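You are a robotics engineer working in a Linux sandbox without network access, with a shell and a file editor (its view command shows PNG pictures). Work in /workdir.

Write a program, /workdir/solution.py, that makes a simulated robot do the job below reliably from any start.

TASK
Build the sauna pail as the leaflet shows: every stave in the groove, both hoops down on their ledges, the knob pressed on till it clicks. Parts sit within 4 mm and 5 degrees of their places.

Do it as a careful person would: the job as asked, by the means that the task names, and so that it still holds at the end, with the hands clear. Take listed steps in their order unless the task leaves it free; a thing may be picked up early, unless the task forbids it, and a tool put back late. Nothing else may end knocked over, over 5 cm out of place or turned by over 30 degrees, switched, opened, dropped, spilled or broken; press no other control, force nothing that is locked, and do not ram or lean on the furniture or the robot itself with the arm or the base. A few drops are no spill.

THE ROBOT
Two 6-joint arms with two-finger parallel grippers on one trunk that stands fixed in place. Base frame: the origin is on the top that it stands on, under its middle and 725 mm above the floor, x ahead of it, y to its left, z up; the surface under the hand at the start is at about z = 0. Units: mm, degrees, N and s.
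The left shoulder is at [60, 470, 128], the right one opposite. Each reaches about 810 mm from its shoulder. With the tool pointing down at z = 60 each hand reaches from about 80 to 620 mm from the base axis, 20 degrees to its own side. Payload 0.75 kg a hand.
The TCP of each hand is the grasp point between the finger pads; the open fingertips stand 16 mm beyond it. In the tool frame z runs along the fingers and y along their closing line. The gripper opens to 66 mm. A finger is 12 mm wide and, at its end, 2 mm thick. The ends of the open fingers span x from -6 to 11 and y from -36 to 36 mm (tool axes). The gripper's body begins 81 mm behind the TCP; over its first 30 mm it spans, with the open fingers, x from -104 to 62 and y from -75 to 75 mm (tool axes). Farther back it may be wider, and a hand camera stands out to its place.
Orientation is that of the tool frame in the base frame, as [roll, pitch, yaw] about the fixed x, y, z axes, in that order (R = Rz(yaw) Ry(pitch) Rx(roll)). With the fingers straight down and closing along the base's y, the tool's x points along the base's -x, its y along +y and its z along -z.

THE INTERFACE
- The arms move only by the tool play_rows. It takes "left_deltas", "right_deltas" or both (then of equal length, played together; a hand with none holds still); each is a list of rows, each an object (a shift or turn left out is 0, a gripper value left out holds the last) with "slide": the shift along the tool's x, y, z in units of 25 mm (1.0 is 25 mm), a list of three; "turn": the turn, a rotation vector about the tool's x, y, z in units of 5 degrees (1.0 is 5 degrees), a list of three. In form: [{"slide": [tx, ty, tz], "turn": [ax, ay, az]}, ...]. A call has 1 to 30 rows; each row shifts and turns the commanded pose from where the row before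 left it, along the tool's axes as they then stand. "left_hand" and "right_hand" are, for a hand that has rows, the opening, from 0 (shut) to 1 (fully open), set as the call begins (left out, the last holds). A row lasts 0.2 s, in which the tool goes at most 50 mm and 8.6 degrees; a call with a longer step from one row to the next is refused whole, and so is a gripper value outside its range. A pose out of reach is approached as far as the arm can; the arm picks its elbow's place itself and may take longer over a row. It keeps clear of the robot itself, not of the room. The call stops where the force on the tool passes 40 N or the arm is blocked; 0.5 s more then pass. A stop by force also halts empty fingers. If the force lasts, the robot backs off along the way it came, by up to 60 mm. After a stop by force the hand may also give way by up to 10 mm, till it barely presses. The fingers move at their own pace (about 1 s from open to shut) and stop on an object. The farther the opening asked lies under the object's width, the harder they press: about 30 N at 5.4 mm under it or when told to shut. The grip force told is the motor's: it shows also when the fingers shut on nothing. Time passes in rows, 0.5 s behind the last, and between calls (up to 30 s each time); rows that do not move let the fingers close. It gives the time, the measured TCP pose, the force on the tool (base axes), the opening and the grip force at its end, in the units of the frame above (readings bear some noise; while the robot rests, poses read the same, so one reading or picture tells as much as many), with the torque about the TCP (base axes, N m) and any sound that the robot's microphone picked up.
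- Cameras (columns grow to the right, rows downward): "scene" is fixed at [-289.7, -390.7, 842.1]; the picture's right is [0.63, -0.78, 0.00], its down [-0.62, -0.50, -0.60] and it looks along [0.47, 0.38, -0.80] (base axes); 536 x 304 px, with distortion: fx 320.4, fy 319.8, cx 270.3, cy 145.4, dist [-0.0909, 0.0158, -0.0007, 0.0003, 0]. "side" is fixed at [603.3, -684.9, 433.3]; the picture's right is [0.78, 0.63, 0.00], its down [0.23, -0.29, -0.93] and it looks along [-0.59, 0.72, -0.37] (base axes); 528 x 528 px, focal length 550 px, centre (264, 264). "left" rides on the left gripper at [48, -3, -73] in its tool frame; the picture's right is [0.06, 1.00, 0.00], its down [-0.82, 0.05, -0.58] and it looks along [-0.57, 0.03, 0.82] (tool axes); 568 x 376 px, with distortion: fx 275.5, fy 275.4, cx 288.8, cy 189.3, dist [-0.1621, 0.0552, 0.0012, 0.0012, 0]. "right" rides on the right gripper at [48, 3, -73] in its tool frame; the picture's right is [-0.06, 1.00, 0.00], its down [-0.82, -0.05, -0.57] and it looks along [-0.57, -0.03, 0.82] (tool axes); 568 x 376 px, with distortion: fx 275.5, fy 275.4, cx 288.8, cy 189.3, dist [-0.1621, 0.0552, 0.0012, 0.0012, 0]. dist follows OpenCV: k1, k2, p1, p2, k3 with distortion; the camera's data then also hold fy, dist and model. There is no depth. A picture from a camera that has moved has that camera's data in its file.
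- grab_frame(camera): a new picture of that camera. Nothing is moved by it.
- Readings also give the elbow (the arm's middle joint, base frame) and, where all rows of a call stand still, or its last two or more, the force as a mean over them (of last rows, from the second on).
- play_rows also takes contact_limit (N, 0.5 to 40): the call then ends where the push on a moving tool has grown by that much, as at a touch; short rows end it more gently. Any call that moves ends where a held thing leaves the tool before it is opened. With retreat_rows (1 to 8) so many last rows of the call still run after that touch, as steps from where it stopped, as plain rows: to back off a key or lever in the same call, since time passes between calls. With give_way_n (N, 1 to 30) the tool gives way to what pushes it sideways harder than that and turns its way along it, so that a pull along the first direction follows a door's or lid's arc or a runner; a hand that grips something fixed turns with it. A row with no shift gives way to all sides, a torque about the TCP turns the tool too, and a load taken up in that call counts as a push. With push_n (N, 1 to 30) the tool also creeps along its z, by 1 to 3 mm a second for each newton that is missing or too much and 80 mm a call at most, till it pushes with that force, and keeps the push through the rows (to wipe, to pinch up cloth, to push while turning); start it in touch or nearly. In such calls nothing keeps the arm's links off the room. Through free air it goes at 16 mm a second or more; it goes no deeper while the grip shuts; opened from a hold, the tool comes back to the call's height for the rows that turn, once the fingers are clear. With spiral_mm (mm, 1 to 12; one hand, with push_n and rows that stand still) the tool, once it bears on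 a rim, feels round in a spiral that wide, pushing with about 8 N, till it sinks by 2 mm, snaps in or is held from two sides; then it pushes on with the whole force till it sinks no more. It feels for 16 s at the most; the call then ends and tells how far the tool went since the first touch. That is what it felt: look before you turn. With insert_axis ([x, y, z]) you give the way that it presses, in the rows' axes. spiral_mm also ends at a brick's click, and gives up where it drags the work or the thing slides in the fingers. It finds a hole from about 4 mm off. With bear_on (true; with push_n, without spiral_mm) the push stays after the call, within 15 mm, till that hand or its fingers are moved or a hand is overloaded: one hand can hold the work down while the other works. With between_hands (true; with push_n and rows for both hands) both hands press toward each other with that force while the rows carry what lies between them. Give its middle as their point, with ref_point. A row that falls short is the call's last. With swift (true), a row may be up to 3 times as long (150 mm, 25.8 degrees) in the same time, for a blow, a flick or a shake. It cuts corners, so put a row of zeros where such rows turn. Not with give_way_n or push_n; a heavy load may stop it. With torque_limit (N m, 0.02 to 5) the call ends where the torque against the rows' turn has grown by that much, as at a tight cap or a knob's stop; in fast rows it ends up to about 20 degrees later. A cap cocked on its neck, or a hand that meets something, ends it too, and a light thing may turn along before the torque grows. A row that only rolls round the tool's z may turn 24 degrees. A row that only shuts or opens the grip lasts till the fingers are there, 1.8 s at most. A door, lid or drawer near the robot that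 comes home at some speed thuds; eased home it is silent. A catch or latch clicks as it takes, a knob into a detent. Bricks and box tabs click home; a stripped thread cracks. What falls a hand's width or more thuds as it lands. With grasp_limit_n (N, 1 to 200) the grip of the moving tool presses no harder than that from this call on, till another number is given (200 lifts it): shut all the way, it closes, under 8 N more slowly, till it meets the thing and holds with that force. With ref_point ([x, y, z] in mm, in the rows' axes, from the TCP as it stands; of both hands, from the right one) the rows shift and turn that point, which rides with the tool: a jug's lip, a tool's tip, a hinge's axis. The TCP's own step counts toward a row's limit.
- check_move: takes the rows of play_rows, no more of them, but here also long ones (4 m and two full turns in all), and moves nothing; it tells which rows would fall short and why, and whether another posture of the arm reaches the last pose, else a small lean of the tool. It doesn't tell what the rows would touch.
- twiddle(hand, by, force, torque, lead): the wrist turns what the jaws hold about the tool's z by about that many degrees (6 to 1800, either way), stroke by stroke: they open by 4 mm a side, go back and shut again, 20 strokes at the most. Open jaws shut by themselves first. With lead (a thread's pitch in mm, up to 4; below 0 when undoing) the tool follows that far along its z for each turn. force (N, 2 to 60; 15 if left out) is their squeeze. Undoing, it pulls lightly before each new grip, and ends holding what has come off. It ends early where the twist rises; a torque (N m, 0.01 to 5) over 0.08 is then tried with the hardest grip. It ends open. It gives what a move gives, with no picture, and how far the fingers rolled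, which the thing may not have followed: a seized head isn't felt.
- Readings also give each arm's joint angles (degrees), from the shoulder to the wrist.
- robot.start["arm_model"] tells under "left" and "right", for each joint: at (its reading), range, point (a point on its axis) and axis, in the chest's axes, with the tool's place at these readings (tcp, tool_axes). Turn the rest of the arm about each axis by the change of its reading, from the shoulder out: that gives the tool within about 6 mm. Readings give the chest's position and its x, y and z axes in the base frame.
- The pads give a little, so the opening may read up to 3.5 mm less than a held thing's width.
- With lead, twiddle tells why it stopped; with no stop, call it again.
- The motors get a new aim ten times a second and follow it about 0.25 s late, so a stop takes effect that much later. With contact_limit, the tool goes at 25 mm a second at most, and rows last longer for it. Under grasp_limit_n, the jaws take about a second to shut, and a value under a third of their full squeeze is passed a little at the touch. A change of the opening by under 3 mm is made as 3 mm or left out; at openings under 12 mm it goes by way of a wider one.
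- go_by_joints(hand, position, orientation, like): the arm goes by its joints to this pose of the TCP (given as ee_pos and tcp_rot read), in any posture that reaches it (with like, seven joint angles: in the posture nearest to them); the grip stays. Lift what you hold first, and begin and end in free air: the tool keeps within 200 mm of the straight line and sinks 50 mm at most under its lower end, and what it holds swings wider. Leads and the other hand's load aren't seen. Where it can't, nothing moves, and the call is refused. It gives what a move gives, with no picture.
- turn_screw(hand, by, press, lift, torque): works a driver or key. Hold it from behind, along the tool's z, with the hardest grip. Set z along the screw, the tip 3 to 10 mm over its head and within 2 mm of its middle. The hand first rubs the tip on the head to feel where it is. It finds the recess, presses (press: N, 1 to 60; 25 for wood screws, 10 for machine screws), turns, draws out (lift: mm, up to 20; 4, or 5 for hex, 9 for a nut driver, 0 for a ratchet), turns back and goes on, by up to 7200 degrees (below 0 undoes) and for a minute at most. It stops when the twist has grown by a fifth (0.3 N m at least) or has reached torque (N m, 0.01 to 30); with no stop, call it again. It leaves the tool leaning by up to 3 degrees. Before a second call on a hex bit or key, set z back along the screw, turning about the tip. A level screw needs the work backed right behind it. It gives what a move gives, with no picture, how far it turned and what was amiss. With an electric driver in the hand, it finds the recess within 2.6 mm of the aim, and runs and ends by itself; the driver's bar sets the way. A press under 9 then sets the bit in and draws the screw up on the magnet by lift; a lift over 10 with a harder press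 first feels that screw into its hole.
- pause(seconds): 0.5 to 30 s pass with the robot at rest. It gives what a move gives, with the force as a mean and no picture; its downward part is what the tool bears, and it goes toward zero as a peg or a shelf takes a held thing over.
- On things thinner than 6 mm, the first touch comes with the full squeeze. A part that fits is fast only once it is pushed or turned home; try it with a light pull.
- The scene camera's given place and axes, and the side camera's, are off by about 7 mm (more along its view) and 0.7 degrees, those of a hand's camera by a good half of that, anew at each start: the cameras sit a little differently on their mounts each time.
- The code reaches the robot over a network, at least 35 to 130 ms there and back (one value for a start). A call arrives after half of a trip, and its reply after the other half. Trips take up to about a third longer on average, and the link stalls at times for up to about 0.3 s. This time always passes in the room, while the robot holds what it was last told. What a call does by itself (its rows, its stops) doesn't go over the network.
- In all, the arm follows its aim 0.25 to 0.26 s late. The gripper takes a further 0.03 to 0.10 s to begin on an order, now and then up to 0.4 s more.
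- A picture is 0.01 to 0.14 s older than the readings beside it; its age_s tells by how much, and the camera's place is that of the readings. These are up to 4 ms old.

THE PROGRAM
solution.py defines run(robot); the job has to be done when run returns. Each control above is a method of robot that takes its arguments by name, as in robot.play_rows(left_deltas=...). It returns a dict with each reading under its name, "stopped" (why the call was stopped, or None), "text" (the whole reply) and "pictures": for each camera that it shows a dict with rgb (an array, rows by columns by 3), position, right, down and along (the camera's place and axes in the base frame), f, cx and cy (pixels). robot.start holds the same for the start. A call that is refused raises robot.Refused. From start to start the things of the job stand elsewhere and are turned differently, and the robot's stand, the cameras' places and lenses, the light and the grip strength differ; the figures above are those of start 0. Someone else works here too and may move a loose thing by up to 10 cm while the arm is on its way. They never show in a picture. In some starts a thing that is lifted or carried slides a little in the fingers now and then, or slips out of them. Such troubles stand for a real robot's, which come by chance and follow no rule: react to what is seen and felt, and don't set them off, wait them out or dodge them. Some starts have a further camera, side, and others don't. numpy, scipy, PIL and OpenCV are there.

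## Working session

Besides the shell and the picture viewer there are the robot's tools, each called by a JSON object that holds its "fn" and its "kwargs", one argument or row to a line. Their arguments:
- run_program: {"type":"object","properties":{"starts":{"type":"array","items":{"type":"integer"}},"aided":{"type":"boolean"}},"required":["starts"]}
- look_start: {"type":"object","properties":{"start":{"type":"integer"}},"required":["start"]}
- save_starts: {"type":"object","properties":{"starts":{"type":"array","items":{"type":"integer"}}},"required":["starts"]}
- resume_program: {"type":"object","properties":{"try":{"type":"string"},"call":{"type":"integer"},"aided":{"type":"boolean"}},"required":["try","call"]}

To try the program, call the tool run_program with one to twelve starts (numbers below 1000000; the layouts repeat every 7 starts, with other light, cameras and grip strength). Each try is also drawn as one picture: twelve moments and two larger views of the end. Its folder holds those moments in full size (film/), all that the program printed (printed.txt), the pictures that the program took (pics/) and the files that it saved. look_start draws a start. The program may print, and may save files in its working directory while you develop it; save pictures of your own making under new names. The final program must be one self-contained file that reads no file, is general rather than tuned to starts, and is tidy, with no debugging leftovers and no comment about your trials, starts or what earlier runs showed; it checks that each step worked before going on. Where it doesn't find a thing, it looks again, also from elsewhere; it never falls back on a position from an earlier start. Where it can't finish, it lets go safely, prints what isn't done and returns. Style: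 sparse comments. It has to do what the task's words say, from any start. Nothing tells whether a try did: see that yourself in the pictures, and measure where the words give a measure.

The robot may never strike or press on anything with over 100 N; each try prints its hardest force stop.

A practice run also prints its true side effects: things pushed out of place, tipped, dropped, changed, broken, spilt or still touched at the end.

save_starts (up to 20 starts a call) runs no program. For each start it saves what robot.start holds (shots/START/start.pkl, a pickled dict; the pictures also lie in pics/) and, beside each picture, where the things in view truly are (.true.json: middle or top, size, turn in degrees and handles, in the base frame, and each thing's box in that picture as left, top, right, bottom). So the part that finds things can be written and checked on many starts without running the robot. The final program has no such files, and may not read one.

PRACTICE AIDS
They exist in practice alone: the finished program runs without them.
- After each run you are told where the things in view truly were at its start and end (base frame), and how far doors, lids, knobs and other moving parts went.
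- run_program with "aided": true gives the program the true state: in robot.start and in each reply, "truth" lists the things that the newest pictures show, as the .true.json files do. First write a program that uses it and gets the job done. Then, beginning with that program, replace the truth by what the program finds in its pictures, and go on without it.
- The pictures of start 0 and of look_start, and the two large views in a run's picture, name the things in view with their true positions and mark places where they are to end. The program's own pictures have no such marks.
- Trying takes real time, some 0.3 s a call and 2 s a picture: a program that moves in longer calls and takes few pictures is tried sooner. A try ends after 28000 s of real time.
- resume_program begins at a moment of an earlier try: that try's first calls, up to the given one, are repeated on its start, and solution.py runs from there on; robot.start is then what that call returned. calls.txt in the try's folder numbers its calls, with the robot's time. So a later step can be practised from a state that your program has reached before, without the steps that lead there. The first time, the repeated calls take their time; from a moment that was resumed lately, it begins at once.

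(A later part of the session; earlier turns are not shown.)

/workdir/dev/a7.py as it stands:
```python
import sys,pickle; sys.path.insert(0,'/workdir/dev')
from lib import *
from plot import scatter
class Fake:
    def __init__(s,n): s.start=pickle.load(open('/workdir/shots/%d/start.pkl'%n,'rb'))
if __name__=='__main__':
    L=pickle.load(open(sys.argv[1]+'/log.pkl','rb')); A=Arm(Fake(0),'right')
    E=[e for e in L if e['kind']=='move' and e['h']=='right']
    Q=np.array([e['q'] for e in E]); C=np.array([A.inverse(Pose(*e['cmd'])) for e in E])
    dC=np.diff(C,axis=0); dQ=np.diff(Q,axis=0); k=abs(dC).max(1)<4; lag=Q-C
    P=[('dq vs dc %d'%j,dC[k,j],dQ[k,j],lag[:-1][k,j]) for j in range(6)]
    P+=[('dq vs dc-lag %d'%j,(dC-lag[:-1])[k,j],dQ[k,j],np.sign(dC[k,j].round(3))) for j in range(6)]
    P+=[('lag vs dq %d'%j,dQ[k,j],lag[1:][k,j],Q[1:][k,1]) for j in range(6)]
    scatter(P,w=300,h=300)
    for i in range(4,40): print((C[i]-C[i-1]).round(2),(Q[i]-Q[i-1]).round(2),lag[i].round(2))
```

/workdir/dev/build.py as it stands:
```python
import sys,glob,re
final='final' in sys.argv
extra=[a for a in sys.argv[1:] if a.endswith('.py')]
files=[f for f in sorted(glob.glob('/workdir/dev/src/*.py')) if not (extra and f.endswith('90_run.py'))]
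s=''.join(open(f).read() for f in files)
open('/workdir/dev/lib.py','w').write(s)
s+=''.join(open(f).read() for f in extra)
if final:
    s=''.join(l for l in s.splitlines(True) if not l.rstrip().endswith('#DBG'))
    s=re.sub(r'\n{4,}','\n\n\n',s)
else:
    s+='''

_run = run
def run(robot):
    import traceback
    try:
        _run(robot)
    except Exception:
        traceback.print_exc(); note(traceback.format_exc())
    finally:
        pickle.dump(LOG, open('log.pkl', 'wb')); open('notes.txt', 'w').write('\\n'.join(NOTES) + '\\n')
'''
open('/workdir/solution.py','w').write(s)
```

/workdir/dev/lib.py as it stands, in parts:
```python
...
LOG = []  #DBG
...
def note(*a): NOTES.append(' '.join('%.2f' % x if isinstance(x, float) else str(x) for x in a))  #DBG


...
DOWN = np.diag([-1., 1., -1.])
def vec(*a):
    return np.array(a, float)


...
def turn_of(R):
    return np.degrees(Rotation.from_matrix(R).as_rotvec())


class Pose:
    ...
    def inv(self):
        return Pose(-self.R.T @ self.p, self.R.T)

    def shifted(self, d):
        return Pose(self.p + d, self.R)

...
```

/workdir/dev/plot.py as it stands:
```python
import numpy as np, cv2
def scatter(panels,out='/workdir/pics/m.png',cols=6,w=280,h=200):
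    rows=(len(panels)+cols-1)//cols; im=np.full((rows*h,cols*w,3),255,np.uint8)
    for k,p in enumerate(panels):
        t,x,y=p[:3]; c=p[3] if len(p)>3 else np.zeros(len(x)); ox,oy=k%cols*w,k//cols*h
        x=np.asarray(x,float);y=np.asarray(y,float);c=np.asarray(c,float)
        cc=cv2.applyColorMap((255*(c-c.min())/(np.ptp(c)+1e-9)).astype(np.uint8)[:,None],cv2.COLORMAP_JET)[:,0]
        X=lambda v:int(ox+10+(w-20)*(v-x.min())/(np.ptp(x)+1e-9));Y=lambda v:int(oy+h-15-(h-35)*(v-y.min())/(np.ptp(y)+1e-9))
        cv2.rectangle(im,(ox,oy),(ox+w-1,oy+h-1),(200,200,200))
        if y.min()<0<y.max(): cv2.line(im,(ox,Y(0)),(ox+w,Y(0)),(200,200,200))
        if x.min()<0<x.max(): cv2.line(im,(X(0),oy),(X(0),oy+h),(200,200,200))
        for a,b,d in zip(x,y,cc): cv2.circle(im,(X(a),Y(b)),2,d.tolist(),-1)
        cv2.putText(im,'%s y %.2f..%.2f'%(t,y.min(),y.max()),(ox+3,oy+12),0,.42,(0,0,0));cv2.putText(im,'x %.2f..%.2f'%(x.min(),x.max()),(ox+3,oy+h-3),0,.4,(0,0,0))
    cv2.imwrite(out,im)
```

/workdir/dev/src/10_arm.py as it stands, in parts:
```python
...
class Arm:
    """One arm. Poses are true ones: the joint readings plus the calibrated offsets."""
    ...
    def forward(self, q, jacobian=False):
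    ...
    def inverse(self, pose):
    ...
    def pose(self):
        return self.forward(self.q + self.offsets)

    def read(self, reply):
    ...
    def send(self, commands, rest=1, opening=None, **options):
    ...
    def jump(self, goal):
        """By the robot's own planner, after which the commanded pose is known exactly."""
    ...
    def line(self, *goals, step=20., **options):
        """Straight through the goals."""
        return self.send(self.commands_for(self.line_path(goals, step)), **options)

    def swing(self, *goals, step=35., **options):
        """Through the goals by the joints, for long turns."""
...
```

View /workdir/pics/m.png

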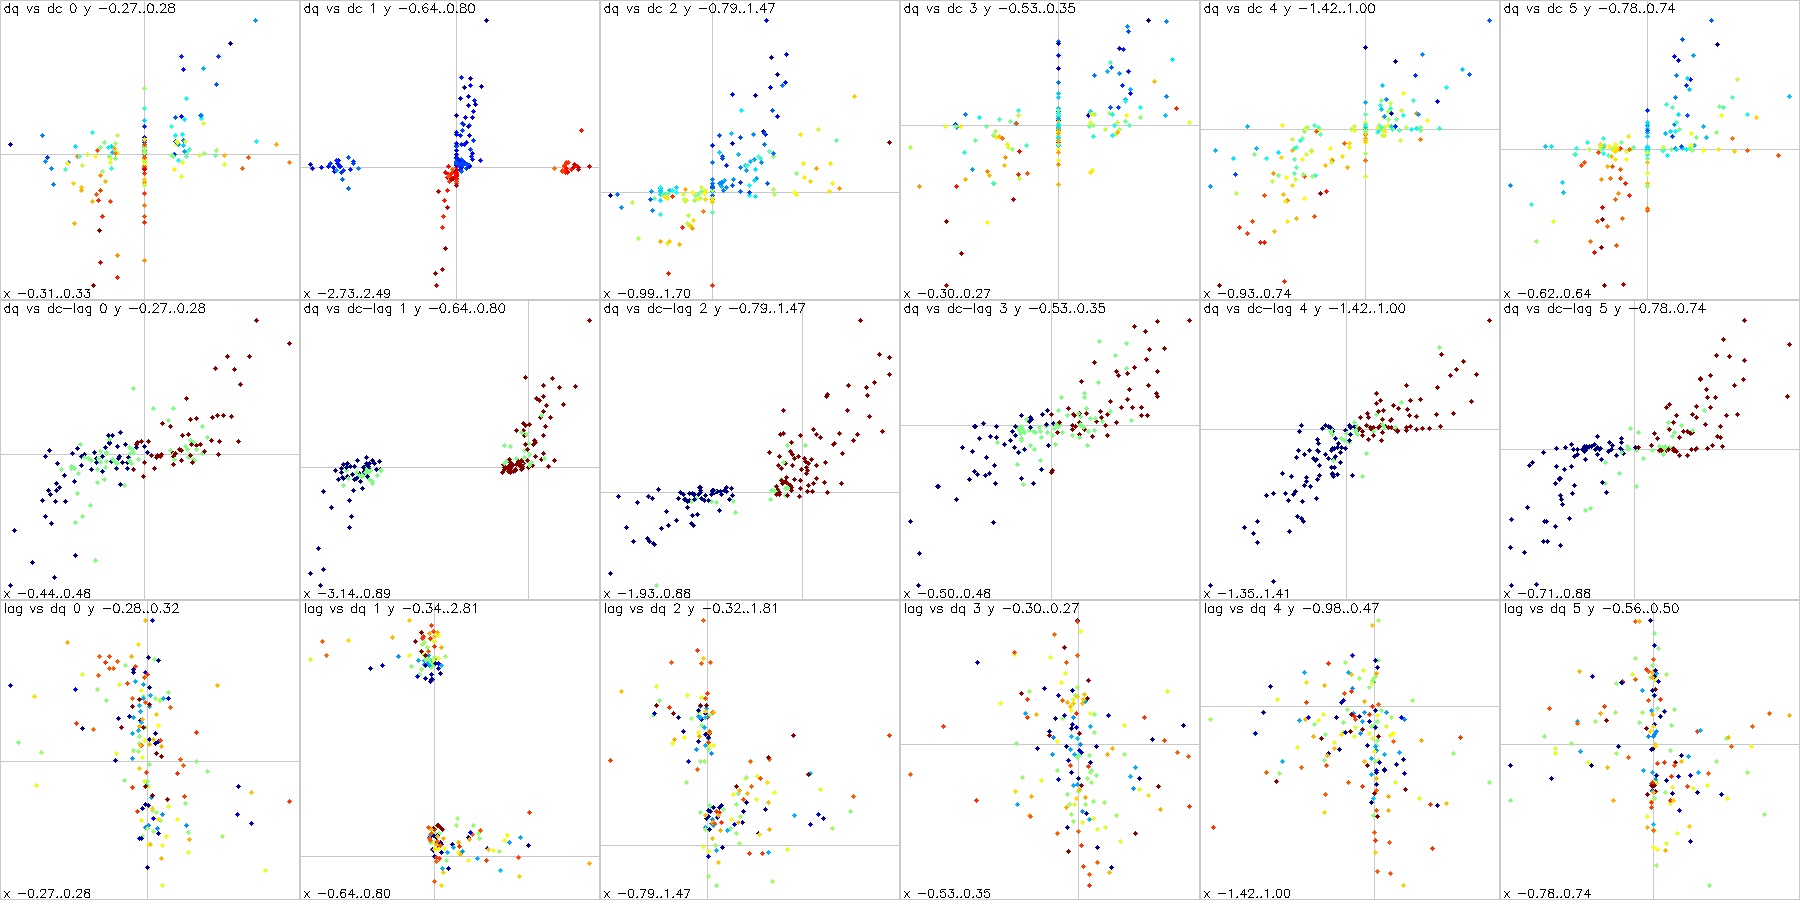

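```bash
cd /workdir; cat > dev/x2.py <<'E'

def run(robot):
    L,R=Arm(robot,'left'),Arm(robot,'right')
    R.jump(Pose((250,-200,260),DOWN))
    R.swing(Pose((220,-60,200),DOWN)); R.line(Pose((220,-60,170),DOWN),step=8)
    def show(t): note(t,R.reply['clock'],R.q-R.inverse(R.command),R.pose((0,0,110)))
    show('start')
    for i in range(8): R.send([R.command],rest=0); show('still')
    R.line(Pose((220,-60,160),DOWN),step=8); show('moved')
    for i in range(5): R.read(robot.pause(seconds=.5)); show('pause')
    for i in range(3): R.read(robot.pause(seconds=4)); show('pause4')
    for i in range(3): R.send([R.command],rest=20); show('still20')
    for i in range(20): R.send([R.command.shifted(vec(0,0,-.5))],rest=0); show('down.5')
    for i in range(10): R.send([R.command.shifted(vec(0,0,-.02))],rest=0); show('down.02')
    for i in range(3):
        R.line(Pose((220,-60,180),DOWN),step=8)
        for i in range(8): R.send([R.command.shifted(vec(0,0,-k*.5)) for k in range(1,11)],rest=0); show('down5')
E
python3 dev/build.py dev/x2.py
```

```text
(no output)
```

{"fn": "run_program", "kwargs": {
  "starts": [0],
  "aided": true
}}

```text
start 0: the program ran to its end; ended at 136 s after 80 calls; force stops 0; side effects: none; picture: runs/010_start0/film.png
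truly, at the start (base frame, mm): pail bottom middle [186.0, 13.0, 16.0], turned -77.0 degrees; handle stave middle [258.0, 278.0, 111.0], turned -101.0 degrees; stave middle [249.0, 229.0, 76.0], turned -101.0 degrees; stave middle [239.0, 180.0, 76.0], turned -101.0 degrees; stave middle [199.0, 289.0, 76.0], turned -101.0 degrees; stave middle [190.0, 240.0, 76.0], turned -101.0 degrees; stave middle [180.0, 191.0, 76.0], turned -101.0 degrees; stave middle [247.0, -223.0, 76.0], turned -97.0 degrees; stave middle [241.0, -272.0, 76.0], turned -97.0 degrees; stave middle [235.0, -322.0, 76.0], turned -97.0 degrees; stave middle [188.0, -215.0, 76.0], turned -97.0 degrees; stave middle [182.0, -265.0, 76.0], turned -97.0 degrees; stave middle [175.0, -314.0, 76.0], turned -97.0 degrees; copper hoop middle [38.0, 254.0, 9.0], turned -89.0 degrees; black hoop middle [23.0, -251.0, 9.0], turned -84.0 degrees; grip knob middle [18.0, -95.0, 14.0], turned -94.0 degrees
truly, at the end (base frame, mm): pail bottom middle [186.0, 13.0, 16.0], turned -77.0 degrees; handle stave middle [258.0, 278.0, 111.0], turned -101.0 degrees; stave middle [249.0, 229.0, 76.0], turned -101.0 degrees; stave middle [239.0, 180.0, 76.0], turned -101.0 degrees; stave middle [199.0, 289.0, 76.0], turned -101.0 degrees; stave middle [190.0, 240.0, 76.0], turned -101.0 degrees; stave middle [180.0, 191.0, 76.0], turned -101.0 degrees; stave middle [247.0, -223.0, 76.0], turned -97.0 degrees; stave middle [241.0, -272.0, 76.0], turned -97.0 degrees; stave middle [235.0, -322.0, 76.0], turned -97.0 degrees; stave middle [188.0, -215.0, 76.0], turned -97.0 degrees; stave middle [182.0, -265.0, 76.0], turned -97.0 degrees; stave middle [175.0, -314.0, 76.0], turned -97.0 degrees; copper hoop middle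 [38.0, 254.0, 9.0], turned -89.0 degrees; black hoop middle [23.0, -251.0, 9.0], turned -84.0 degrees; grip knob middle [18.0, -95.0, 14.0], turned -94.0 degrees
```

```bash
cd /workdir; cat runs/010_start0/notes.txt
```

```text
start 4.70 [-0.15  0.21 -0.29  0.1   0.43 -0.38] [220.29 -59.63  61.82]
still 5.40 [-0.14  0.22 -0.23  0.09  0.42 -0.37] [220.16 -59.89  61.5 ]
still 6.20 [-0.14  0.26 -0.2   0.09  0.43 -0.37] [220.04 -60.14  61.01]
still 7.00 [-0.12  0.27 -0.16  0.08  0.4  -0.37] [219.96 -60.2   60.69]
still 7.70 [-0.12  0.25 -0.1   0.08  0.37 -0.36] [219.85 -60.33  60.58]
still 8.50 [-0.12  0.26 -0.09  0.08  0.36 -0.36] [219.84 -60.36  60.39]
still 9.30 [-0.11  0.27 -0.06  0.08  0.36 -0.36] [219.73 -60.48  60.21]
still 10.10 [-0.09  0.27 -0.03  0.07  0.35 -0.35] [219.61 -60.63  59.98]
still 10.80 [-0.08  0.29 -0.01  0.07  0.34 -0.35] [219.5  -60.65  59.8 ]
moved 12.00 [ 0.22  0.15 -0.05 -0.08  0.28 -0.23] [220.47 -60.18  51.1 ]
pause 13.20 [ 0.21  0.15  0.01 -0.08  0.23 -0.13] [220.44 -60.35  50.72]
pause 14.20 [ 0.2   0.18 -0.   -0.1   0.25 -0.14] [220.63 -60.46  50.59]
pause 15.30 [ 0.18  0.2   0.02 -0.06  0.25 -0.15] [220.52 -60.6   50.31]
pause 16.40 [ 0.16  0.18  0.12 -0.07  0.23 -0.16] [220.49 -61.07  49.93]
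pause 17.40 [ 0.16  0.23  0.11 -0.09  0.26 -0.16] [220.58 -61.3   49.6 ]
pause4 22.00 [ 0.15  0.29  0.2  -0.11  0.16 -0.16] [220.66 -61.44  48.7 ]
pause4 26.60 [ 0.14  0.36  0.24 -0.13  0.18 -0.17] [220.73 -61.92  48.  ]
pause4 31.10 [ 0.12  0.42  0.24 -0.12  0.16 -0.12] [220.8  -61.97  47.51]
still20 35.90 [ 0.1   0.45  0.27 -0.13  0.14 -0.14] [220.98 -62.14  47.1 ]
still20 40.70 [ 0.07  0.51  0.27 -0.09  0.14 -0.15] [220.97 -62.18  46.69]
still20 45.50 [ 0.1   0.57  0.28 -0.1   0.13 -0.14] [220.74 -62.26  46.11]
down.5 46.30 [ 0.1   0.57  0.21 -0.1   0.22 -0.14] [220.73 -62.27  46.02]
down.5 47.00 [ 0.11  0.56  0.13 -0.11  0.31 -0.08] [220.74 -62.27  46.02]
down.5 47.80 [ 0.12  0.54  0.08 -0.13  0.23 -0.07] [221.   -61.61  45.91]
down.5 48.50 [ 0.12  0.54  0.02 -0.13  0.31 -0.07] [220.99 -61.63  45.72]
down.5 49.30 [ 0.12  0.54 -0.08 -0.13  0.39 -0.08] [221.09 -61.53  45.72]
down.5 50.10 [ 0.11  0.51 -0.12 -0.12  0.4  -0.08] [221.12 -61.26  45.63]
down.5 50.90 [ 0.08  0.55 -0.16 -0.11  0.28 -0.1 ] [221.65 -60.56  45.08]
down.5 51.60 [ 0.08  0.55 -0.23 -0.11  0.36 -0.1 ] [221.64 -60.59  44.9 ]
down.5 52.40 [ 0.07  0.55 -0.28 -0.11  0.44 -0.1 ] [221.63 -60.71  44.72]
down.5 53.20 [ 0.11  0.52 -0.31 -0.13  0.33 -0.08] [221.79 -59.87  44.59]
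down.5 54.00 [ 0.11  0.52 -0.35 -0.13  0.41 -0.08] [221.67 -60.01  44.32]
down.5 54.70 [ 0.1   0.52 -0.31 -0.15  0.43 -0.08] [221.76 -60.43  43.61]
down.5 55.50 [ 0.08  0.47 -0.13 -0.11  0.36 -0.1 ] [221.46 -61.05  42.51]
down.5 56.30 [ 0.09  0.46 -0.15 -0.14  0.29 -0.09] [221.67 -60.61  42.22]
down.5 57.00 [ 0.09  0.46 -0.21 -0.15  0.41 -0.09] [221.66 -60.84  42.01]
down.5 57.80 [ 0.08  0.48 -0.11 -0.11  0.29 -0.1 ] [221.55 -60.86  40.81]
down.5 58.60 [ 0.08  0.51 -0.18 -0.13  0.42 -0.1 ] [221.54 -61.19  40.48]
down.5 59.40 [ 0.09  0.49 -0.21 -0.17  0.47 -0.09] [221.61 -61.27  40.28]
down.5 60.10 [ 0.08  0.47 -0.12 -0.14  0.29 -0.04] [221.67 -60.8   39.49]
down.5 60.90 [ 0.09  0.45 -0.14 -0.14  0.35 -0.04] [221.54 -60.99  39.18]
down.02 61.70 [ 0.09  0.48 -0.13 -0.16  0.38 -0.04] [221.53 -61.22  38.97]
down.02 62.50 [ 0.09  0.48 -0.11 -0.16  0.38 -0.04] [221.52 -61.34  38.79]
down.02 63.20 [ 0.09  0.5  -0.1  -0.16  0.37 -0.04] [221.51 -61.37  38.61]
down.02 64.00 [ 0.09  0.51 -0.1  -0.16  0.37 -0.04] [221.51 -61.38  38.52]
down.02 64.80 [ 0.09  0.51 -0.09 -0.16  0.37 -0.04] [221.5  -61.49  38.43]
down.02 65.50 [ 0.09  0.52 -0.08 -0.16  0.36 -0.04] [221.49 -61.51  38.25]
down.02 66.30 [ 0.1   0.53 -0.06 -0.16  0.35 -0.03] [221.38 -61.54  38.1 ]
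down.02 67.10 [ 0.1   0.55 -0.07 -0.17  0.38 -0.03] [221.37 -61.65  37.98]
down.02 67.90 [ 0.1   0.56 -0.07 -0.17  0.37 -0.03] [221.37 -61.66  37.89]
down.02 68.60 [ 0.11  0.57 -0.08 -0.17  0.37 -0.03] [221.37 -61.58  37.8 ]
down5 73.20 [-0.12  2.16 -0.01 -0.13  0.   -0.09] [221.07 -57.25  69.51]
down5 75.80 [-0.1   2.03 -0.16 -0.09  0.08 -0.08] [220.86 -56.74  66.32]
down5 78.30 [-0.05  1.93 -0.49 -0.09  0.41 -0.11] [220.58 -56.46  63.79]
down5 80.90 [-0.04  1.81 -0.32 -0.13  0.32 -0.1 ] [220.48 -57.04  58.82]
down5 83.50 [-0.03  1.71 -0.48 -0.1   0.36 -0.04] [220.57 -56.24  55.4 ]
down5 86.10 [ 0.    1.58 -0.67 -0.12  0.58 -0.02] [220.4  -56.14  52.41]
down5 88.60 [-0.    1.43 -0.87 -0.11  0.58 -0.02] [220.91 -54.86  49.64]
down5 91.20 [ 0.01  1.26 -0.54 -0.11  0.47 -0.02] [220.39 -56.    44.24]
down5 95.60 [ 0.16  0.41 -0.12 -0.04  0.34 -0.12] [220.23 -58.32  67.79]
down5 98.10 [ 0.17  0.61 -0.8  -0.02  0.43 -0.07] [221.25 -55.32  64.8 ]
down5 100.70 [ 0.15  0.54 -0.64 -0.02  0.33 -0.03] [221.25 -55.63  59.5 ]
down5 103.30 [ 0.13  0.53 -0.61 -0.03  0.35 -0.04] [221.34 -55.95  54.42]
down5 105.90 [ 0.12  0.52 -0.74 -0.06  0.33 -0.04] [221.88 -55.13  50.21]
down5 108.50 [ 0.11  0.47 -0.47 -0.03  0.26 -0.04] [221.44 -56.22  44.2 ]
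down5 111.00 [ 0.1   0.49 -0.52 -0.06  0.27 -0.04] [221.65 -56.13  39.28]
down5 113.60 [ 0.11  0.58 -0.84 -0.09  0.35 -0.04] [222.29 -54.82  35.21]
down5 118.20 [-0.06  2.78 -0.76  0.07  0.33 -0.02] [220.34 -54.93  68.62]
down5 120.80 [-0.08  2.68 -1.14  0.07  0.46 -0.03] [220.95 -53.64  66.38]
down5 123.30 [-0.07  2.57 -0.84  0.07  0.26 -0.02] [220.64 -54.27  60.69]
down5 126.00 [-0.04  2.39 -0.87  0.06  0.37 -0.01] [220.41 -54.49  57.21]
down5 128.60 [-0.03  2.29 -1.2   0.07  0.51 -0.  ] [220.67 -53.33  54.72]
down5 131.20 [-0.05  2.13 -1.1   0.08  0.43 -0.01] [220.72 -53.41  50.43]
down5 133.80 [-0.05  2.   -1.35  0.09  0.55 -0.01] [221.11 -52.46  47.76]
down5 136.30 [-0.04  1.84 -1.1   0.04  0.4  -0.01] [221.05 -53.06  42.74]
```

```bash
cd /workdir; cat > dev/a8.py <<'E'
import sys,pickle; sys.path.insert(0,'/workdir/dev')
from a7 import *
P=[]
for run in sys.argv[1:]:
    L=pickle.load(open(run+'/log.pkl','rb')); A=Arm(Fake(0),'right')
    E=[e for e in L if e['kind']=='move' and e['h']=='right']
    Q=np.array([e['q'] for e in E]); C=np.array([A.inverse(Pose(*e['cmd'])) for e in E]); lag=Q-C
    T=[]
    for e in E:
        _,J=A.forward(e['q'],True); J=J.copy(); J[:3]*=180/np.pi/1000
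        T.append(J.T@np.r_[e['rep']['right_force'],e['rep']['right_ft_torque']])
    T=np.array(T); n=np.arange(len(T))
    P+=[('tau vs lag %d'%j,lag[:,j],T[:,j],n) for j in range(6)]
    P+=[('lag vs n %d'%j,n,lag[:,j],T[:,j]) for j in range(6)]
scatter(P,w=300,h=250)
E
python3 dev/a8.py runs/009_start0 runs/010_start0
```

```text
(no output)
```

View /workdir/pics/m.png

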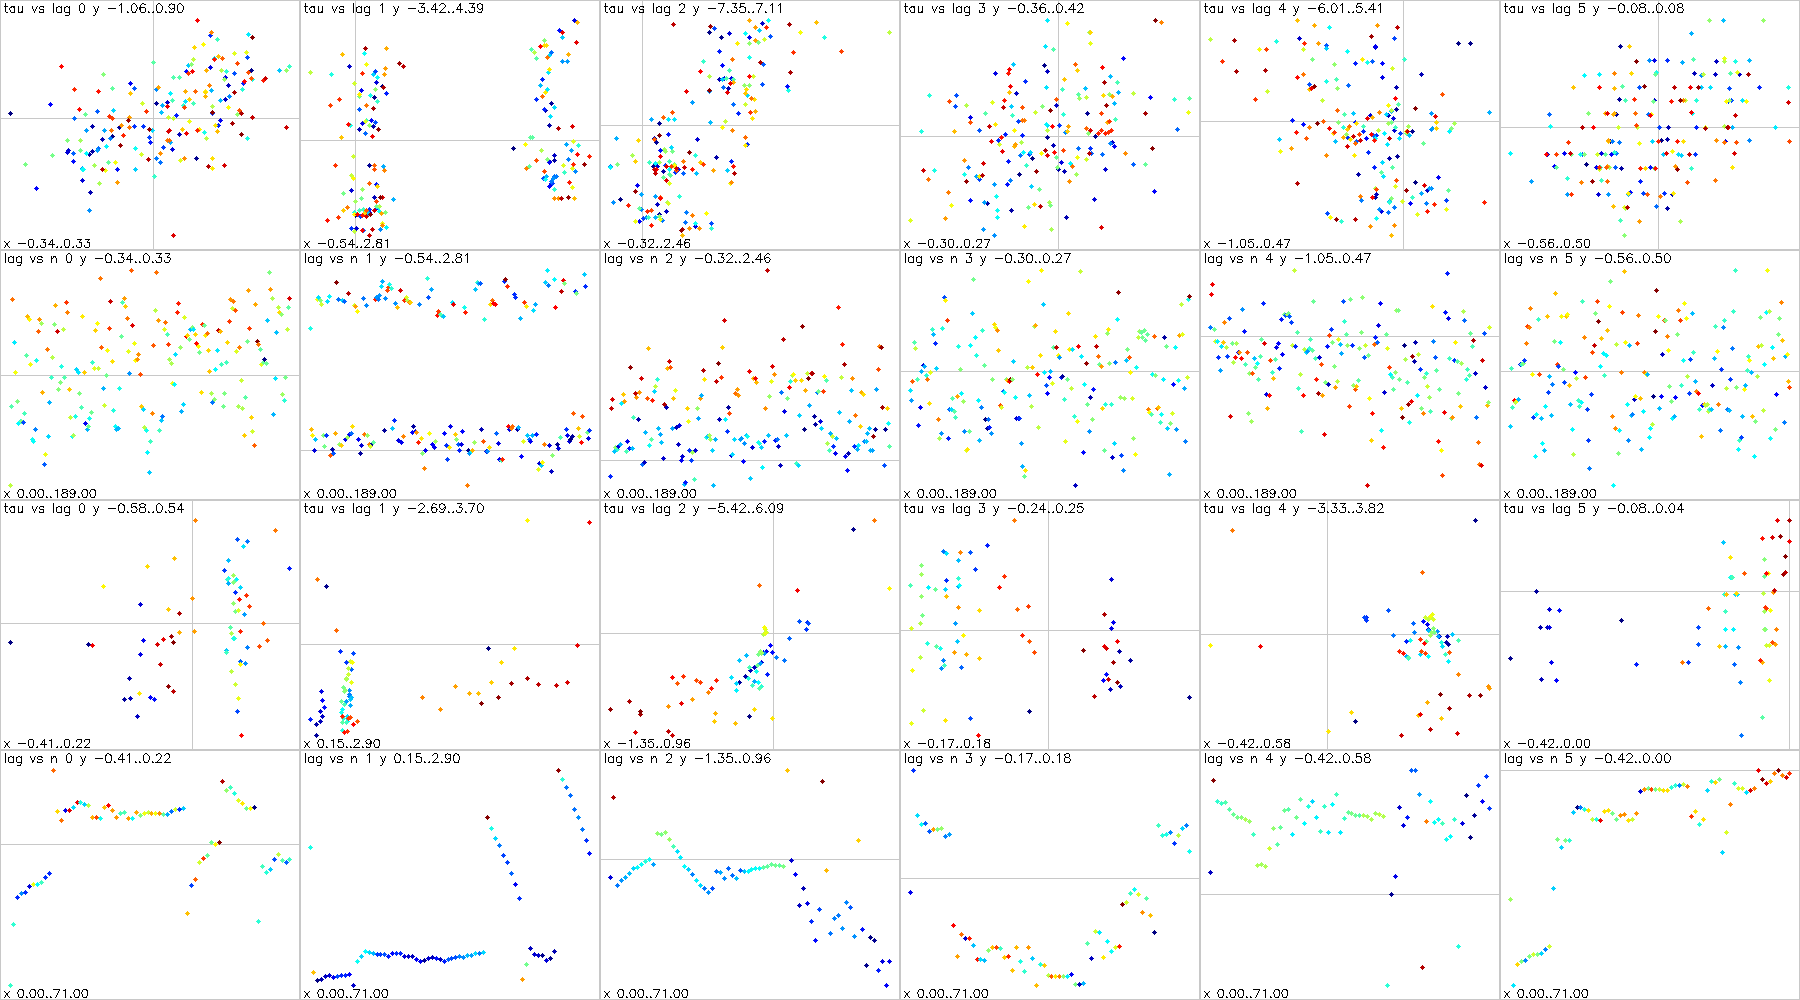

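```bash
cd /workdir; python3 - <<'E'
import sys,pickle; sys.path.insert(0,'/workdir/dev')
from a7 import *
L=pickle.load(open('runs/010_start0/log.pkl','rb')); A=Arm(Fake(0),'right')
E=[e for e in L if e['kind']=='move']
for i in [0,1,2,10,11]+list(range(44,len(E))):
    e=E[i]; C=A.inverse(Pose(*e['cmd'])); print(i,e['rep']['clock'],e['cmd'][0],C[[1,2,4]],e['q'][[1,2,4]],(e['q']-C)[[1,2,4]],e['rep']['right_force'])
E
sed -n 50,60p runs/010_start0/calls.txt | cut -c1-300
```

```text
0 1.1 [ 250. -200.  260.] [-5.3  90.05 95.26] [-3.4  89.84 95.36] [ 1.91 -0.2   0.1 ] [9.0, 12.0, 6.1]
1 3.1 [219.98 -57.06 205.37] [15.93 73.14 89.94] [16.24 73.79 90.46] [0.31 0.66 0.53] [-6.0, -16.3, -5.9]
2 4.7 [219.59 -59.13 171.96] [16.23 79.08 84.34] [16.44 78.79 84.77] [ 0.21 -0.29  0.43] [2.1, 2.9, 7.3]
10 10.8 [219.59 -59.13 171.96] [16.23 79.08 84.34] [16.51 79.07 84.68] [ 0.29 -0.01  0.34] [0.6, -1.0, 4.9]
11 12.0 [221.69 -59.9  161.97] [16.45 80.67 82.53] [16.6  80.61 82.81] [ 0.15 -0.05  0.28] [0.6, 3.1, 6.2]
44 68.6 [221.69 -59.9  151.77] [16.74 82.21 80.7 ] [17.31 82.13 81.06] [ 0.57 -0.08  0.37] [-0.4, -2.4, 1.4]
45 70.6 [218.53 -59.86 201.06] [14.02 76.76 86.51] [16.31 77.72 86.09] [ 2.29  0.96 -0.42] [-0.5, 0.0, -9.3]
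46 73.2 [218.53 -59.86 196.06] [14.05 77.68 85.56] [16.2  77.67 85.56] [ 2.16 -0.01  0.  ] [7.2, 16.3, 3.2]
47 75.8 [218.53 -59.86 191.06] [14.09 78.58 84.62] [16.11 78.42 84.71] [ 2.03 -0.16  0.08] [4.8, 14.2, 3.8]
48 78.3 [218.53 -59.86 186.06] [14.14 79.46 83.69] [16.07 78.96 84.1 ] [ 1.93 -0.49  0.41] [5.6, 14.7, 5.0]
49 80.9 [218.53 -59.86 181.06] [14.21 80.31 82.77] [16.02 79.99 83.09] [ 1.81 -0.32  0.32] [4.8, 14.5, 5.6]
50 83.5 [218.53 -59.86 176.06] [14.3  81.15 81.84] [16.01 80.67 82.2 ] [ 1.71 -0.48  0.36] [4.9, 12.1, 5.3]
51 86.1 [218.53 -59.86 171.06] [14.4  81.96 80.93] [15.98 81.29 81.51] [ 1.58 -0.67  0.58] [4.0, 9.9, 4.5]
52 88.6 [218.53 -59.86 166.06] [14.52 82.75 80.02] [15.95 81.88 80.6 ] [ 1.43 -0.87  0.58] [3.4, 9.6, 5.9]
53 91.2 [218.53 -59.86 161.06] [14.65 83.52 79.12] [15.91 82.98 79.58] [ 1.26 -0.54  0.47] [1.9, 8.2, 4.9]
54 93.0 [221.44 -58.51 185.36] [16.06 76.76 86.51] [16.28 77.59 86.17] [ 0.22  0.83 -0.34] [-7.9, -17.5, -7.5]
55 95.6 [221.44 -58.51 180.36] [16.12 77.63 85.58] [16.54 77.51 85.92] [ 0.41 -0.12  0.34] [-3.1, -8.0, -1.1]
56 98.1 [221.44 -58.51 175.36] [16.2  78.48 84.66] [16.81 77.68 85.09] [ 0.61 -0.8   0.43] [1.9, 4.4, 6.5]
57 100.7 [221.44 -58.51 170.36] [16.29 79.3  83.74] [16.83 78.66 84.07] [ 0.54 -0.64  0.33] [2.0, 4.2, 6.2]
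58 103.3 [221.44 -58.51 165.36] [16.39 80.11 82.83] [16.92 79.5  83.18] [ 0.53 -0.61  0.35] [1.6, 4.6, 6.2]
59 105.9 [221.44 -58.51 160.36] [16.51 80.89 81.93] [17.04 80.14 82.26] [ 0.52 -0.74  0.33] [0.6, 2.4, 6.8]
60 108.5 [221.44 -58.51 155.36] [16.65 81.65 81.03] [17.12 81.18 81.28] [ 0.47 -0.47  0.26] [1.8, 4.1, 5.9]
61 111.0 [221.44 -58.51 150.36] [16.8  82.39 80.13] [17.29 81.88 80.41] [ 0.49 -0.52  0.27] [1.5, 4.8, 7.0]
62 113.6 [221.44 -58.51 145.36] [16.97 83.12 79.25] [17.55 82.28 79.59] [ 0.58 -0.84  0.35] [2.4, 2.6, 6.3]
63 115.6 [218.52 -59.86 201.06] [14.02 76.76 86.51] [16.92 76.95 86.27] [ 2.9   0.19 -0.24] [0.2, 0.0, -9.0]
64 118.2 [218.52 -59.86 196.06] [14.05 77.68 85.56] [16.83 76.92 85.89] [ 2.78 -0.76  0.33] [5.6, 14.2, 2.7]
65 120.8 [218.52 -59.86 191.06] [14.09 78.58 84.62] [16.77 77.44 85.09] [ 2.68 -1.14  0.46] [6.7, 16.8, 5.3]
66 123.3 [218.52 -59.86 186.06] [14.14 79.46 83.69] [16.71 78.62 83.95] [ 2.57 -0.84  0.26] [7.1, 17.0, 5.3]
67 126.0 [218.52 -59.86 181.06] [14.21 80.31 82.77] [16.61 79.44 83.13] [ 2.39 -0.87  0.37] [7.1, 16.2, 5.1]
68 128.6 [218.52 -59.86 176.06] [14.3  81.15 81.84] [16.59 79.95 82.35] [ 2.29 -1.2   0.51] [4.1, 11.2, 4.1]
69 131.2 [218.52 -59.86 171.06] [14.4  81.96 80.93] [16.53 80.86 81.36] [ 2.13 -1.1   0.43] [5.2, 13.1, 4.5]
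70 133.8 [218.52 -59.86 166.06] [14.52 82.75 80.02] [16.52 81.4  80.57] [ 2.   -1.35  0.55] [4.9, 10.8, 5.2]
71 136.3 [218.52 -59.86 161.06] [14.65 83.52 79.12] [16.49 82.42 79.52] [ 1.84 -1.1   0.4 ] [4.4, 10.9, 5.5]
50 66.3 s play_rows
51 67.1 s play_rows
52 67.9 s play_rows
53 68.6 s play_rows
54 70.6 s play_rows
55 73.2 s play_rows
56 75.8 s play_rows
57 78.3 s play_rows
58 80.9 s play_rows
59 83.5 s play_rows
60 86.1 s play_rows
```

```bash
cd /workdir; cat > dev/x2.py <<'E'

def run(robot):
    L,R=Arm(robot,'left'),Arm(robot,'right')
    R.jump(Pose((250,-200,260),DOWN))
    R.swing(Pose((220,-60,200),DOWN)); R.line(Pose((220,-60,170),DOWN),step=8)
    def go(d,n,rest=0):
        R.send([R.command.shifted(vec(*d)*k/n) for k in range(1,n+1)],rest=rest); LOG[-1]['tag']=(d,n,rest)
    for d,nu,nd,rest in [((0,-30,30),3,3,0),((0,-30,30),3,30,0),((0,-30,30),10,10,0),((0,-30,30),3,3,5),((0,-8,8),1,1,0),((0,-8,8),8,8,0)]:
        for i in range(12):
            go(d,nu,rest); go(tuple(-x for x in d),nd,rest)
E
python3 dev/build.py dev/x2.py
```

```text
(no output)
```

{"fn": "run_program", "kwargs": {
  "starts": [0],
  "aided": true
}}

```text
start 0: the program ran to its end; ended at 312 s after 147 calls; force stops 0; side effects: none; picture: runs/011_start0/film.png
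truly, at the start (base frame, mm): pail bottom middle [186.0, 13.0, 16.0], turned -77.0 degrees; handle stave middle [258.0, 278.0, 111.0], turned -101.0 degrees; stave middle [249.0, 229.0, 76.0], turned -101.0 degrees; stave middle [239.0, 180.0, 76.0], turned -101.0 degrees; stave middle [199.0, 289.0, 76.0], turned -101.0 degrees; stave middle [190.0, 240.0, 76.0], turned -101.0 degrees; stave middle [180.0, 191.0, 76.0], turned -101.0 degrees; stave middle [247.0, -223.0, 76.0], turned -97.0 degrees; stave middle [241.0, -272.0, 76.0], turned -97.0 degrees; stave middle [235.0, -322.0, 76.0], turned -97.0 degrees; stave middle [188.0, -215.0, 76.0], turned -97.0 degrees; stave middle [182.0, -265.0, 76.0], turned -97.0 degrees; stave middle [175.0, -314.0, 76.0], turned -97.0 degrees; copper hoop middle [38.0, 254.0, 9.0], turned -89.0 degrees; black hoop middle [23.0, -251.0, 9.0], turned -84.0 degrees; grip knob middle [18.0, -95.0, 14.0], turned -94.0 degrees
truly, at the end (base frame, mm): pail bottom middle [186.0, 13.0, 16.0], turned -77.0 degrees; handle stave middle [258.0, 278.0, 111.0], turned -101.0 degrees; stave middle [249.0, 229.0, 76.0], turned -101.0 degrees; stave middle [239.0, 180.0, 76.0], turned -101.0 degrees; stave middle [199.0, 289.0, 76.0], turned -101.0 degrees; stave middle [190.0, 240.0, 76.0], turned -101.0 degrees; stave middle [180.0, 191.0, 76.0], turned -101.0 degrees; stave middle [247.0, -223.0, 76.0], turned -97.0 degrees; stave middle [241.0, -272.0, 76.0], turned -97.0 degrees; stave middle [235.0, -322.0, 76.0], turned -97.0 degrees; stave middle [188.0, -215.0, 76.0], turned -97.0 degrees; stave middle [182.0, -265.0, 76.0], turned -97.0 degrees; stave middle [175.0, -314.0, 76.0], turned -97.0 degrees; copper hoop middle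 [38.0, 254.0, 9.0], turned -89.0 degrees; black hoop middle [23.0, -251.0, 9.0], turned -84.0 degrees; grip knob middle [18.0, -95.0, 14.0], turned -94.0 degrees
```

```bash
cd /workdir; python3 - <<'E'
import sys,pickle; sys.path.insert(0,'/workdir/dev')
from a7 import *
L=pickle.load(open('runs/011_start0/log.pkl','rb')); A=Arm(Fake(0),'right')
E=[e for e in L if 'tag' in e]
Q=np.array([e['q'] for e in E]); C=np.array([A.inverse(Pose(*e['cmd'])) for e in E]); n=np.arange(len(E))
X=np.array([A.forward(e['q']).p-e['cmd'][0] for e in E]); W=np.array([turn_of(A.forward(e['q']).R@e['cmd'][1].T) for e in E])
P=[('lag %d'%j,n,(Q-C)[:,j],n%2) for j in range(6)]+[('x %d'%j,n,X[:,j],n%2) for j in range(3)]+[('w %d'%j,n,W[:,j],n%2) for j in range(3)]
scatter(P,cols=3,w=560,h=240)
E
```

```text
(no output)
```

View /workdir/pics/m.png

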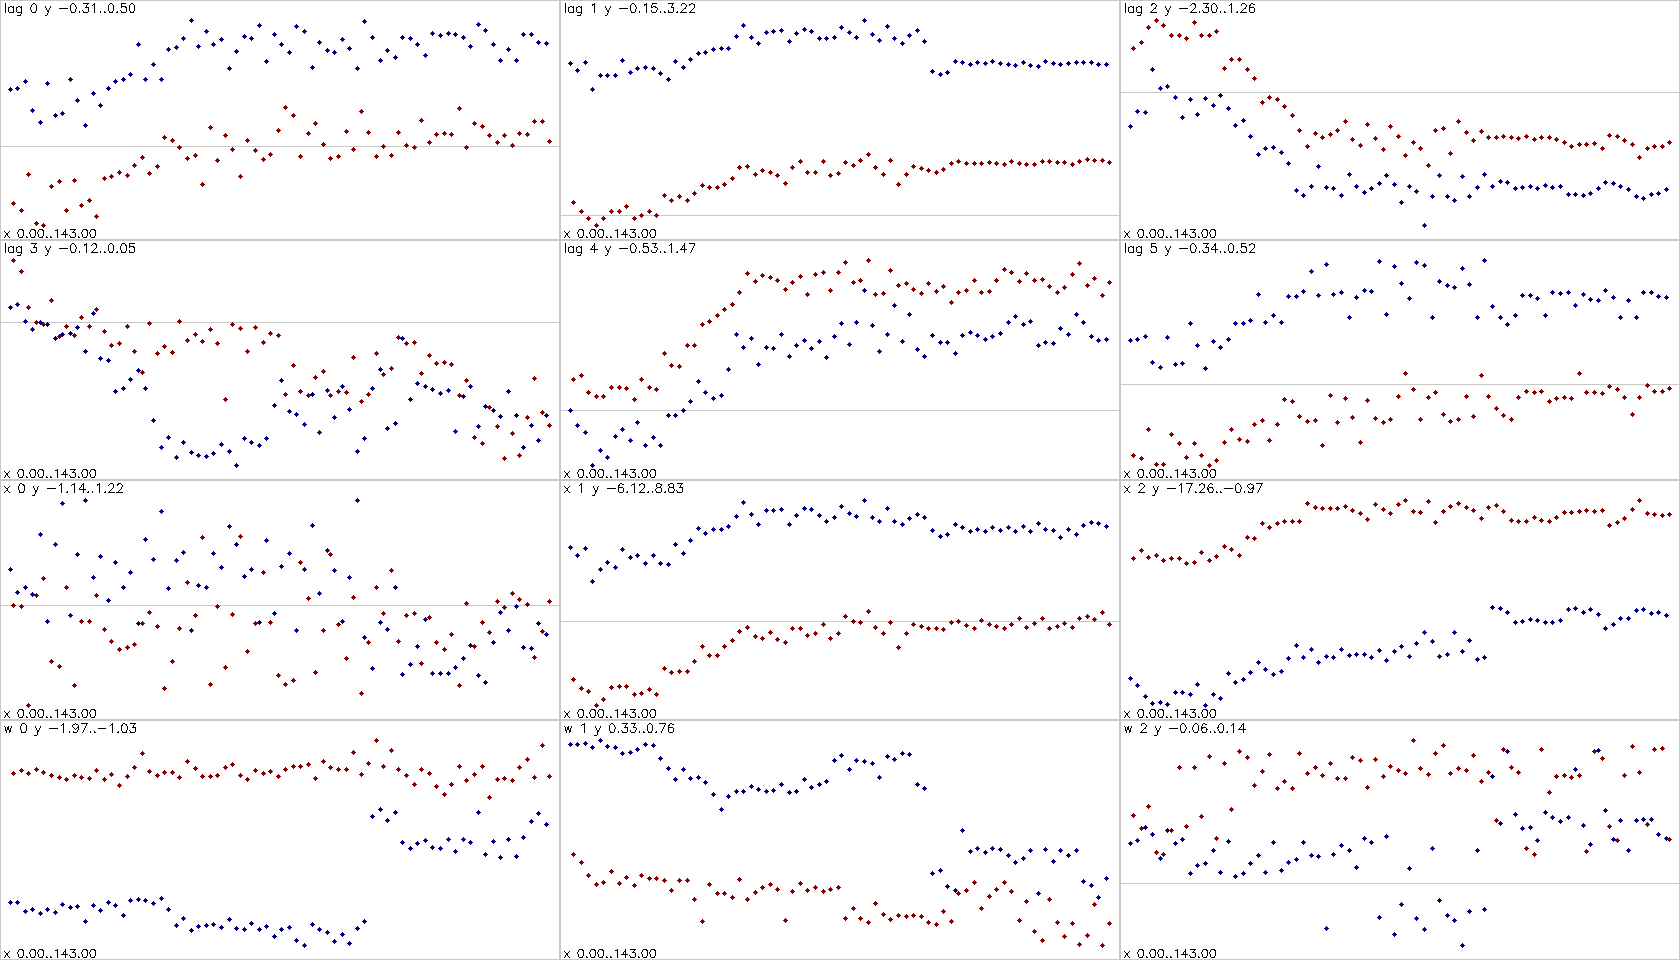

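```bash
cd /workdir; cat > dev/x2.py <<'E'

def run(robot):
    L,R=Arm(robot,'left'),Arm(robot,'right')
    for v in [0,.0004,.0007,.0013,.0017,.0023,.0033,.0056]:
        R.jump(Pose((250,-150,260),DOWN)); R.send([R.command.shifted(vec(0,0,-10))]); a=R.reading
        for k in range(8):
            R.read(robot.play_rows(right_deltas=[{'slide':[v,0,.02*(-1)**i],'turn':[0,0,v*2]} for i in range(30)]))
        d=a.inv()@R.reading
        print(v,'expect %.2f mm %.2f deg'%(v*240*25,v*2*240*5),d.p,turn_of(d.R))
E
python3 dev/build.py dev/x2.py
```

```text
(no output)
```

{"fn": "run_program", "kwargs": {
  "starts": [0],
  "aided": true
}}

```text
start 0: the program ran to its end; ended at 436 s after 80 calls; force stops 0; side effects: none; picture: runs/012_start0/film.png
truly, at the start (base frame, mm): pail bottom middle [186.0, 13.0, 16.0], turned -77.0 degrees; handle stave middle [258.0, 278.0, 111.0], turned -101.0 degrees; stave middle [249.0, 229.0, 76.0], turned -101.0 degrees; stave middle [239.0, 180.0, 76.0], turned -101.0 degrees; stave middle [199.0, 289.0, 76.0], turned -101.0 degrees; stave middle [190.0, 240.0, 76.0], turned -101.0 degrees; stave middle [180.0, 191.0, 76.0], turned -101.0 degrees; stave middle [247.0, -223.0, 76.0], turned -97.0 degrees; stave middle [241.0, -272.0, 76.0], turned -97.0 degrees; stave middle [235.0, -322.0, 76.0], turned -97.0 degrees; stave middle [188.0, -215.0, 76.0], turned -97.0 degrees; stave middle [182.0, -265.0, 76.0], turned -97.0 degrees; stave middle [175.0, -314.0, 76.0], turned -97.0 degrees; copper hoop middle [38.0, 254.0, 9.0], turned -89.0 degrees; black hoop middle [23.0, -251.0, 9.0], turned -84.0 degrees; grip knob middle [18.0, -95.0, 14.0], turned -94.0 degrees
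truly, at the end (base frame, mm): pail bottom middle [186.0, 13.0, 16.0], turned -77.0 degrees; handle stave middle [258.0, 278.0, 111.0], turned -101.0 degrees; stave middle [249.0, 229.0, 76.0], turned -101.0 degrees; stave middle [239.0, 180.0, 76.0], turned -101.0 degrees; stave middle [199.0, 289.0, 76.0], turned -101.0 degrees; stave middle [190.0, 240.0, 76.0], turned -101.0 degrees; stave middle [180.0, 191.0, 76.0], turned -101.0 degrees; stave middle [247.0, -223.0, 76.0], turned -97.0 degrees; stave middle [241.0, -272.0, 76.0], turned -97.0 degrees; stave middle [235.0, -322.0, 76.0], turned -97.0 degrees; stave middle [188.0, -215.0, 76.0], turned -97.0 degrees; stave middle [182.0, -265.0, 76.0], turned -97.0 degrees; stave middle [175.0, -314.0, 76.0], turned -97.0 degrees; copper hoop middle [38.0, 254.0, 9.0], turned -89.0 degrees; black hoop middle [23.0, -251.0, 9.0], turned -84.0 degrees; grip knob middle [18.0, -95.0, 14.0], turned -94.0 degrees
0 expect 0.00 mm 0.00 deg [-0.5   0.61  4.5 ] [0.4 0.4 0.1]
0.0004 expect 2.40 mm 0.96 deg [-0.21  0.12  1.9 ] [ 0.2  0.2 -0. ]
0.0007 expect 4.20 mm 1.68 deg [-0.02 -0.07  2.5 ] [ 0.09 -0.17  2.1 ]
0.0013 expect 7.80 mm 3.12 deg [ 0.39 -0.66  3.51] [0.29 0.13 2.1 ]
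0.0017 expect 10.20 mm 4.08 deg [-0.32 -0.15  3.7 ] [-0.03  0.26  4.  ]
0.0023 expect 13.80 mm 5.52 deg [22.96  2.5   9.4 ] [1.26 0.59 4.59]
0.0033 expect 19.80 mm 7.92 deg [20.36  4.03  8.93] [1.05 0.55 7.39]
0.0056 expect 33.60 mm 13.44 deg [20.58  4.14 10.12] [ 1.33  0.52 14.29]
```

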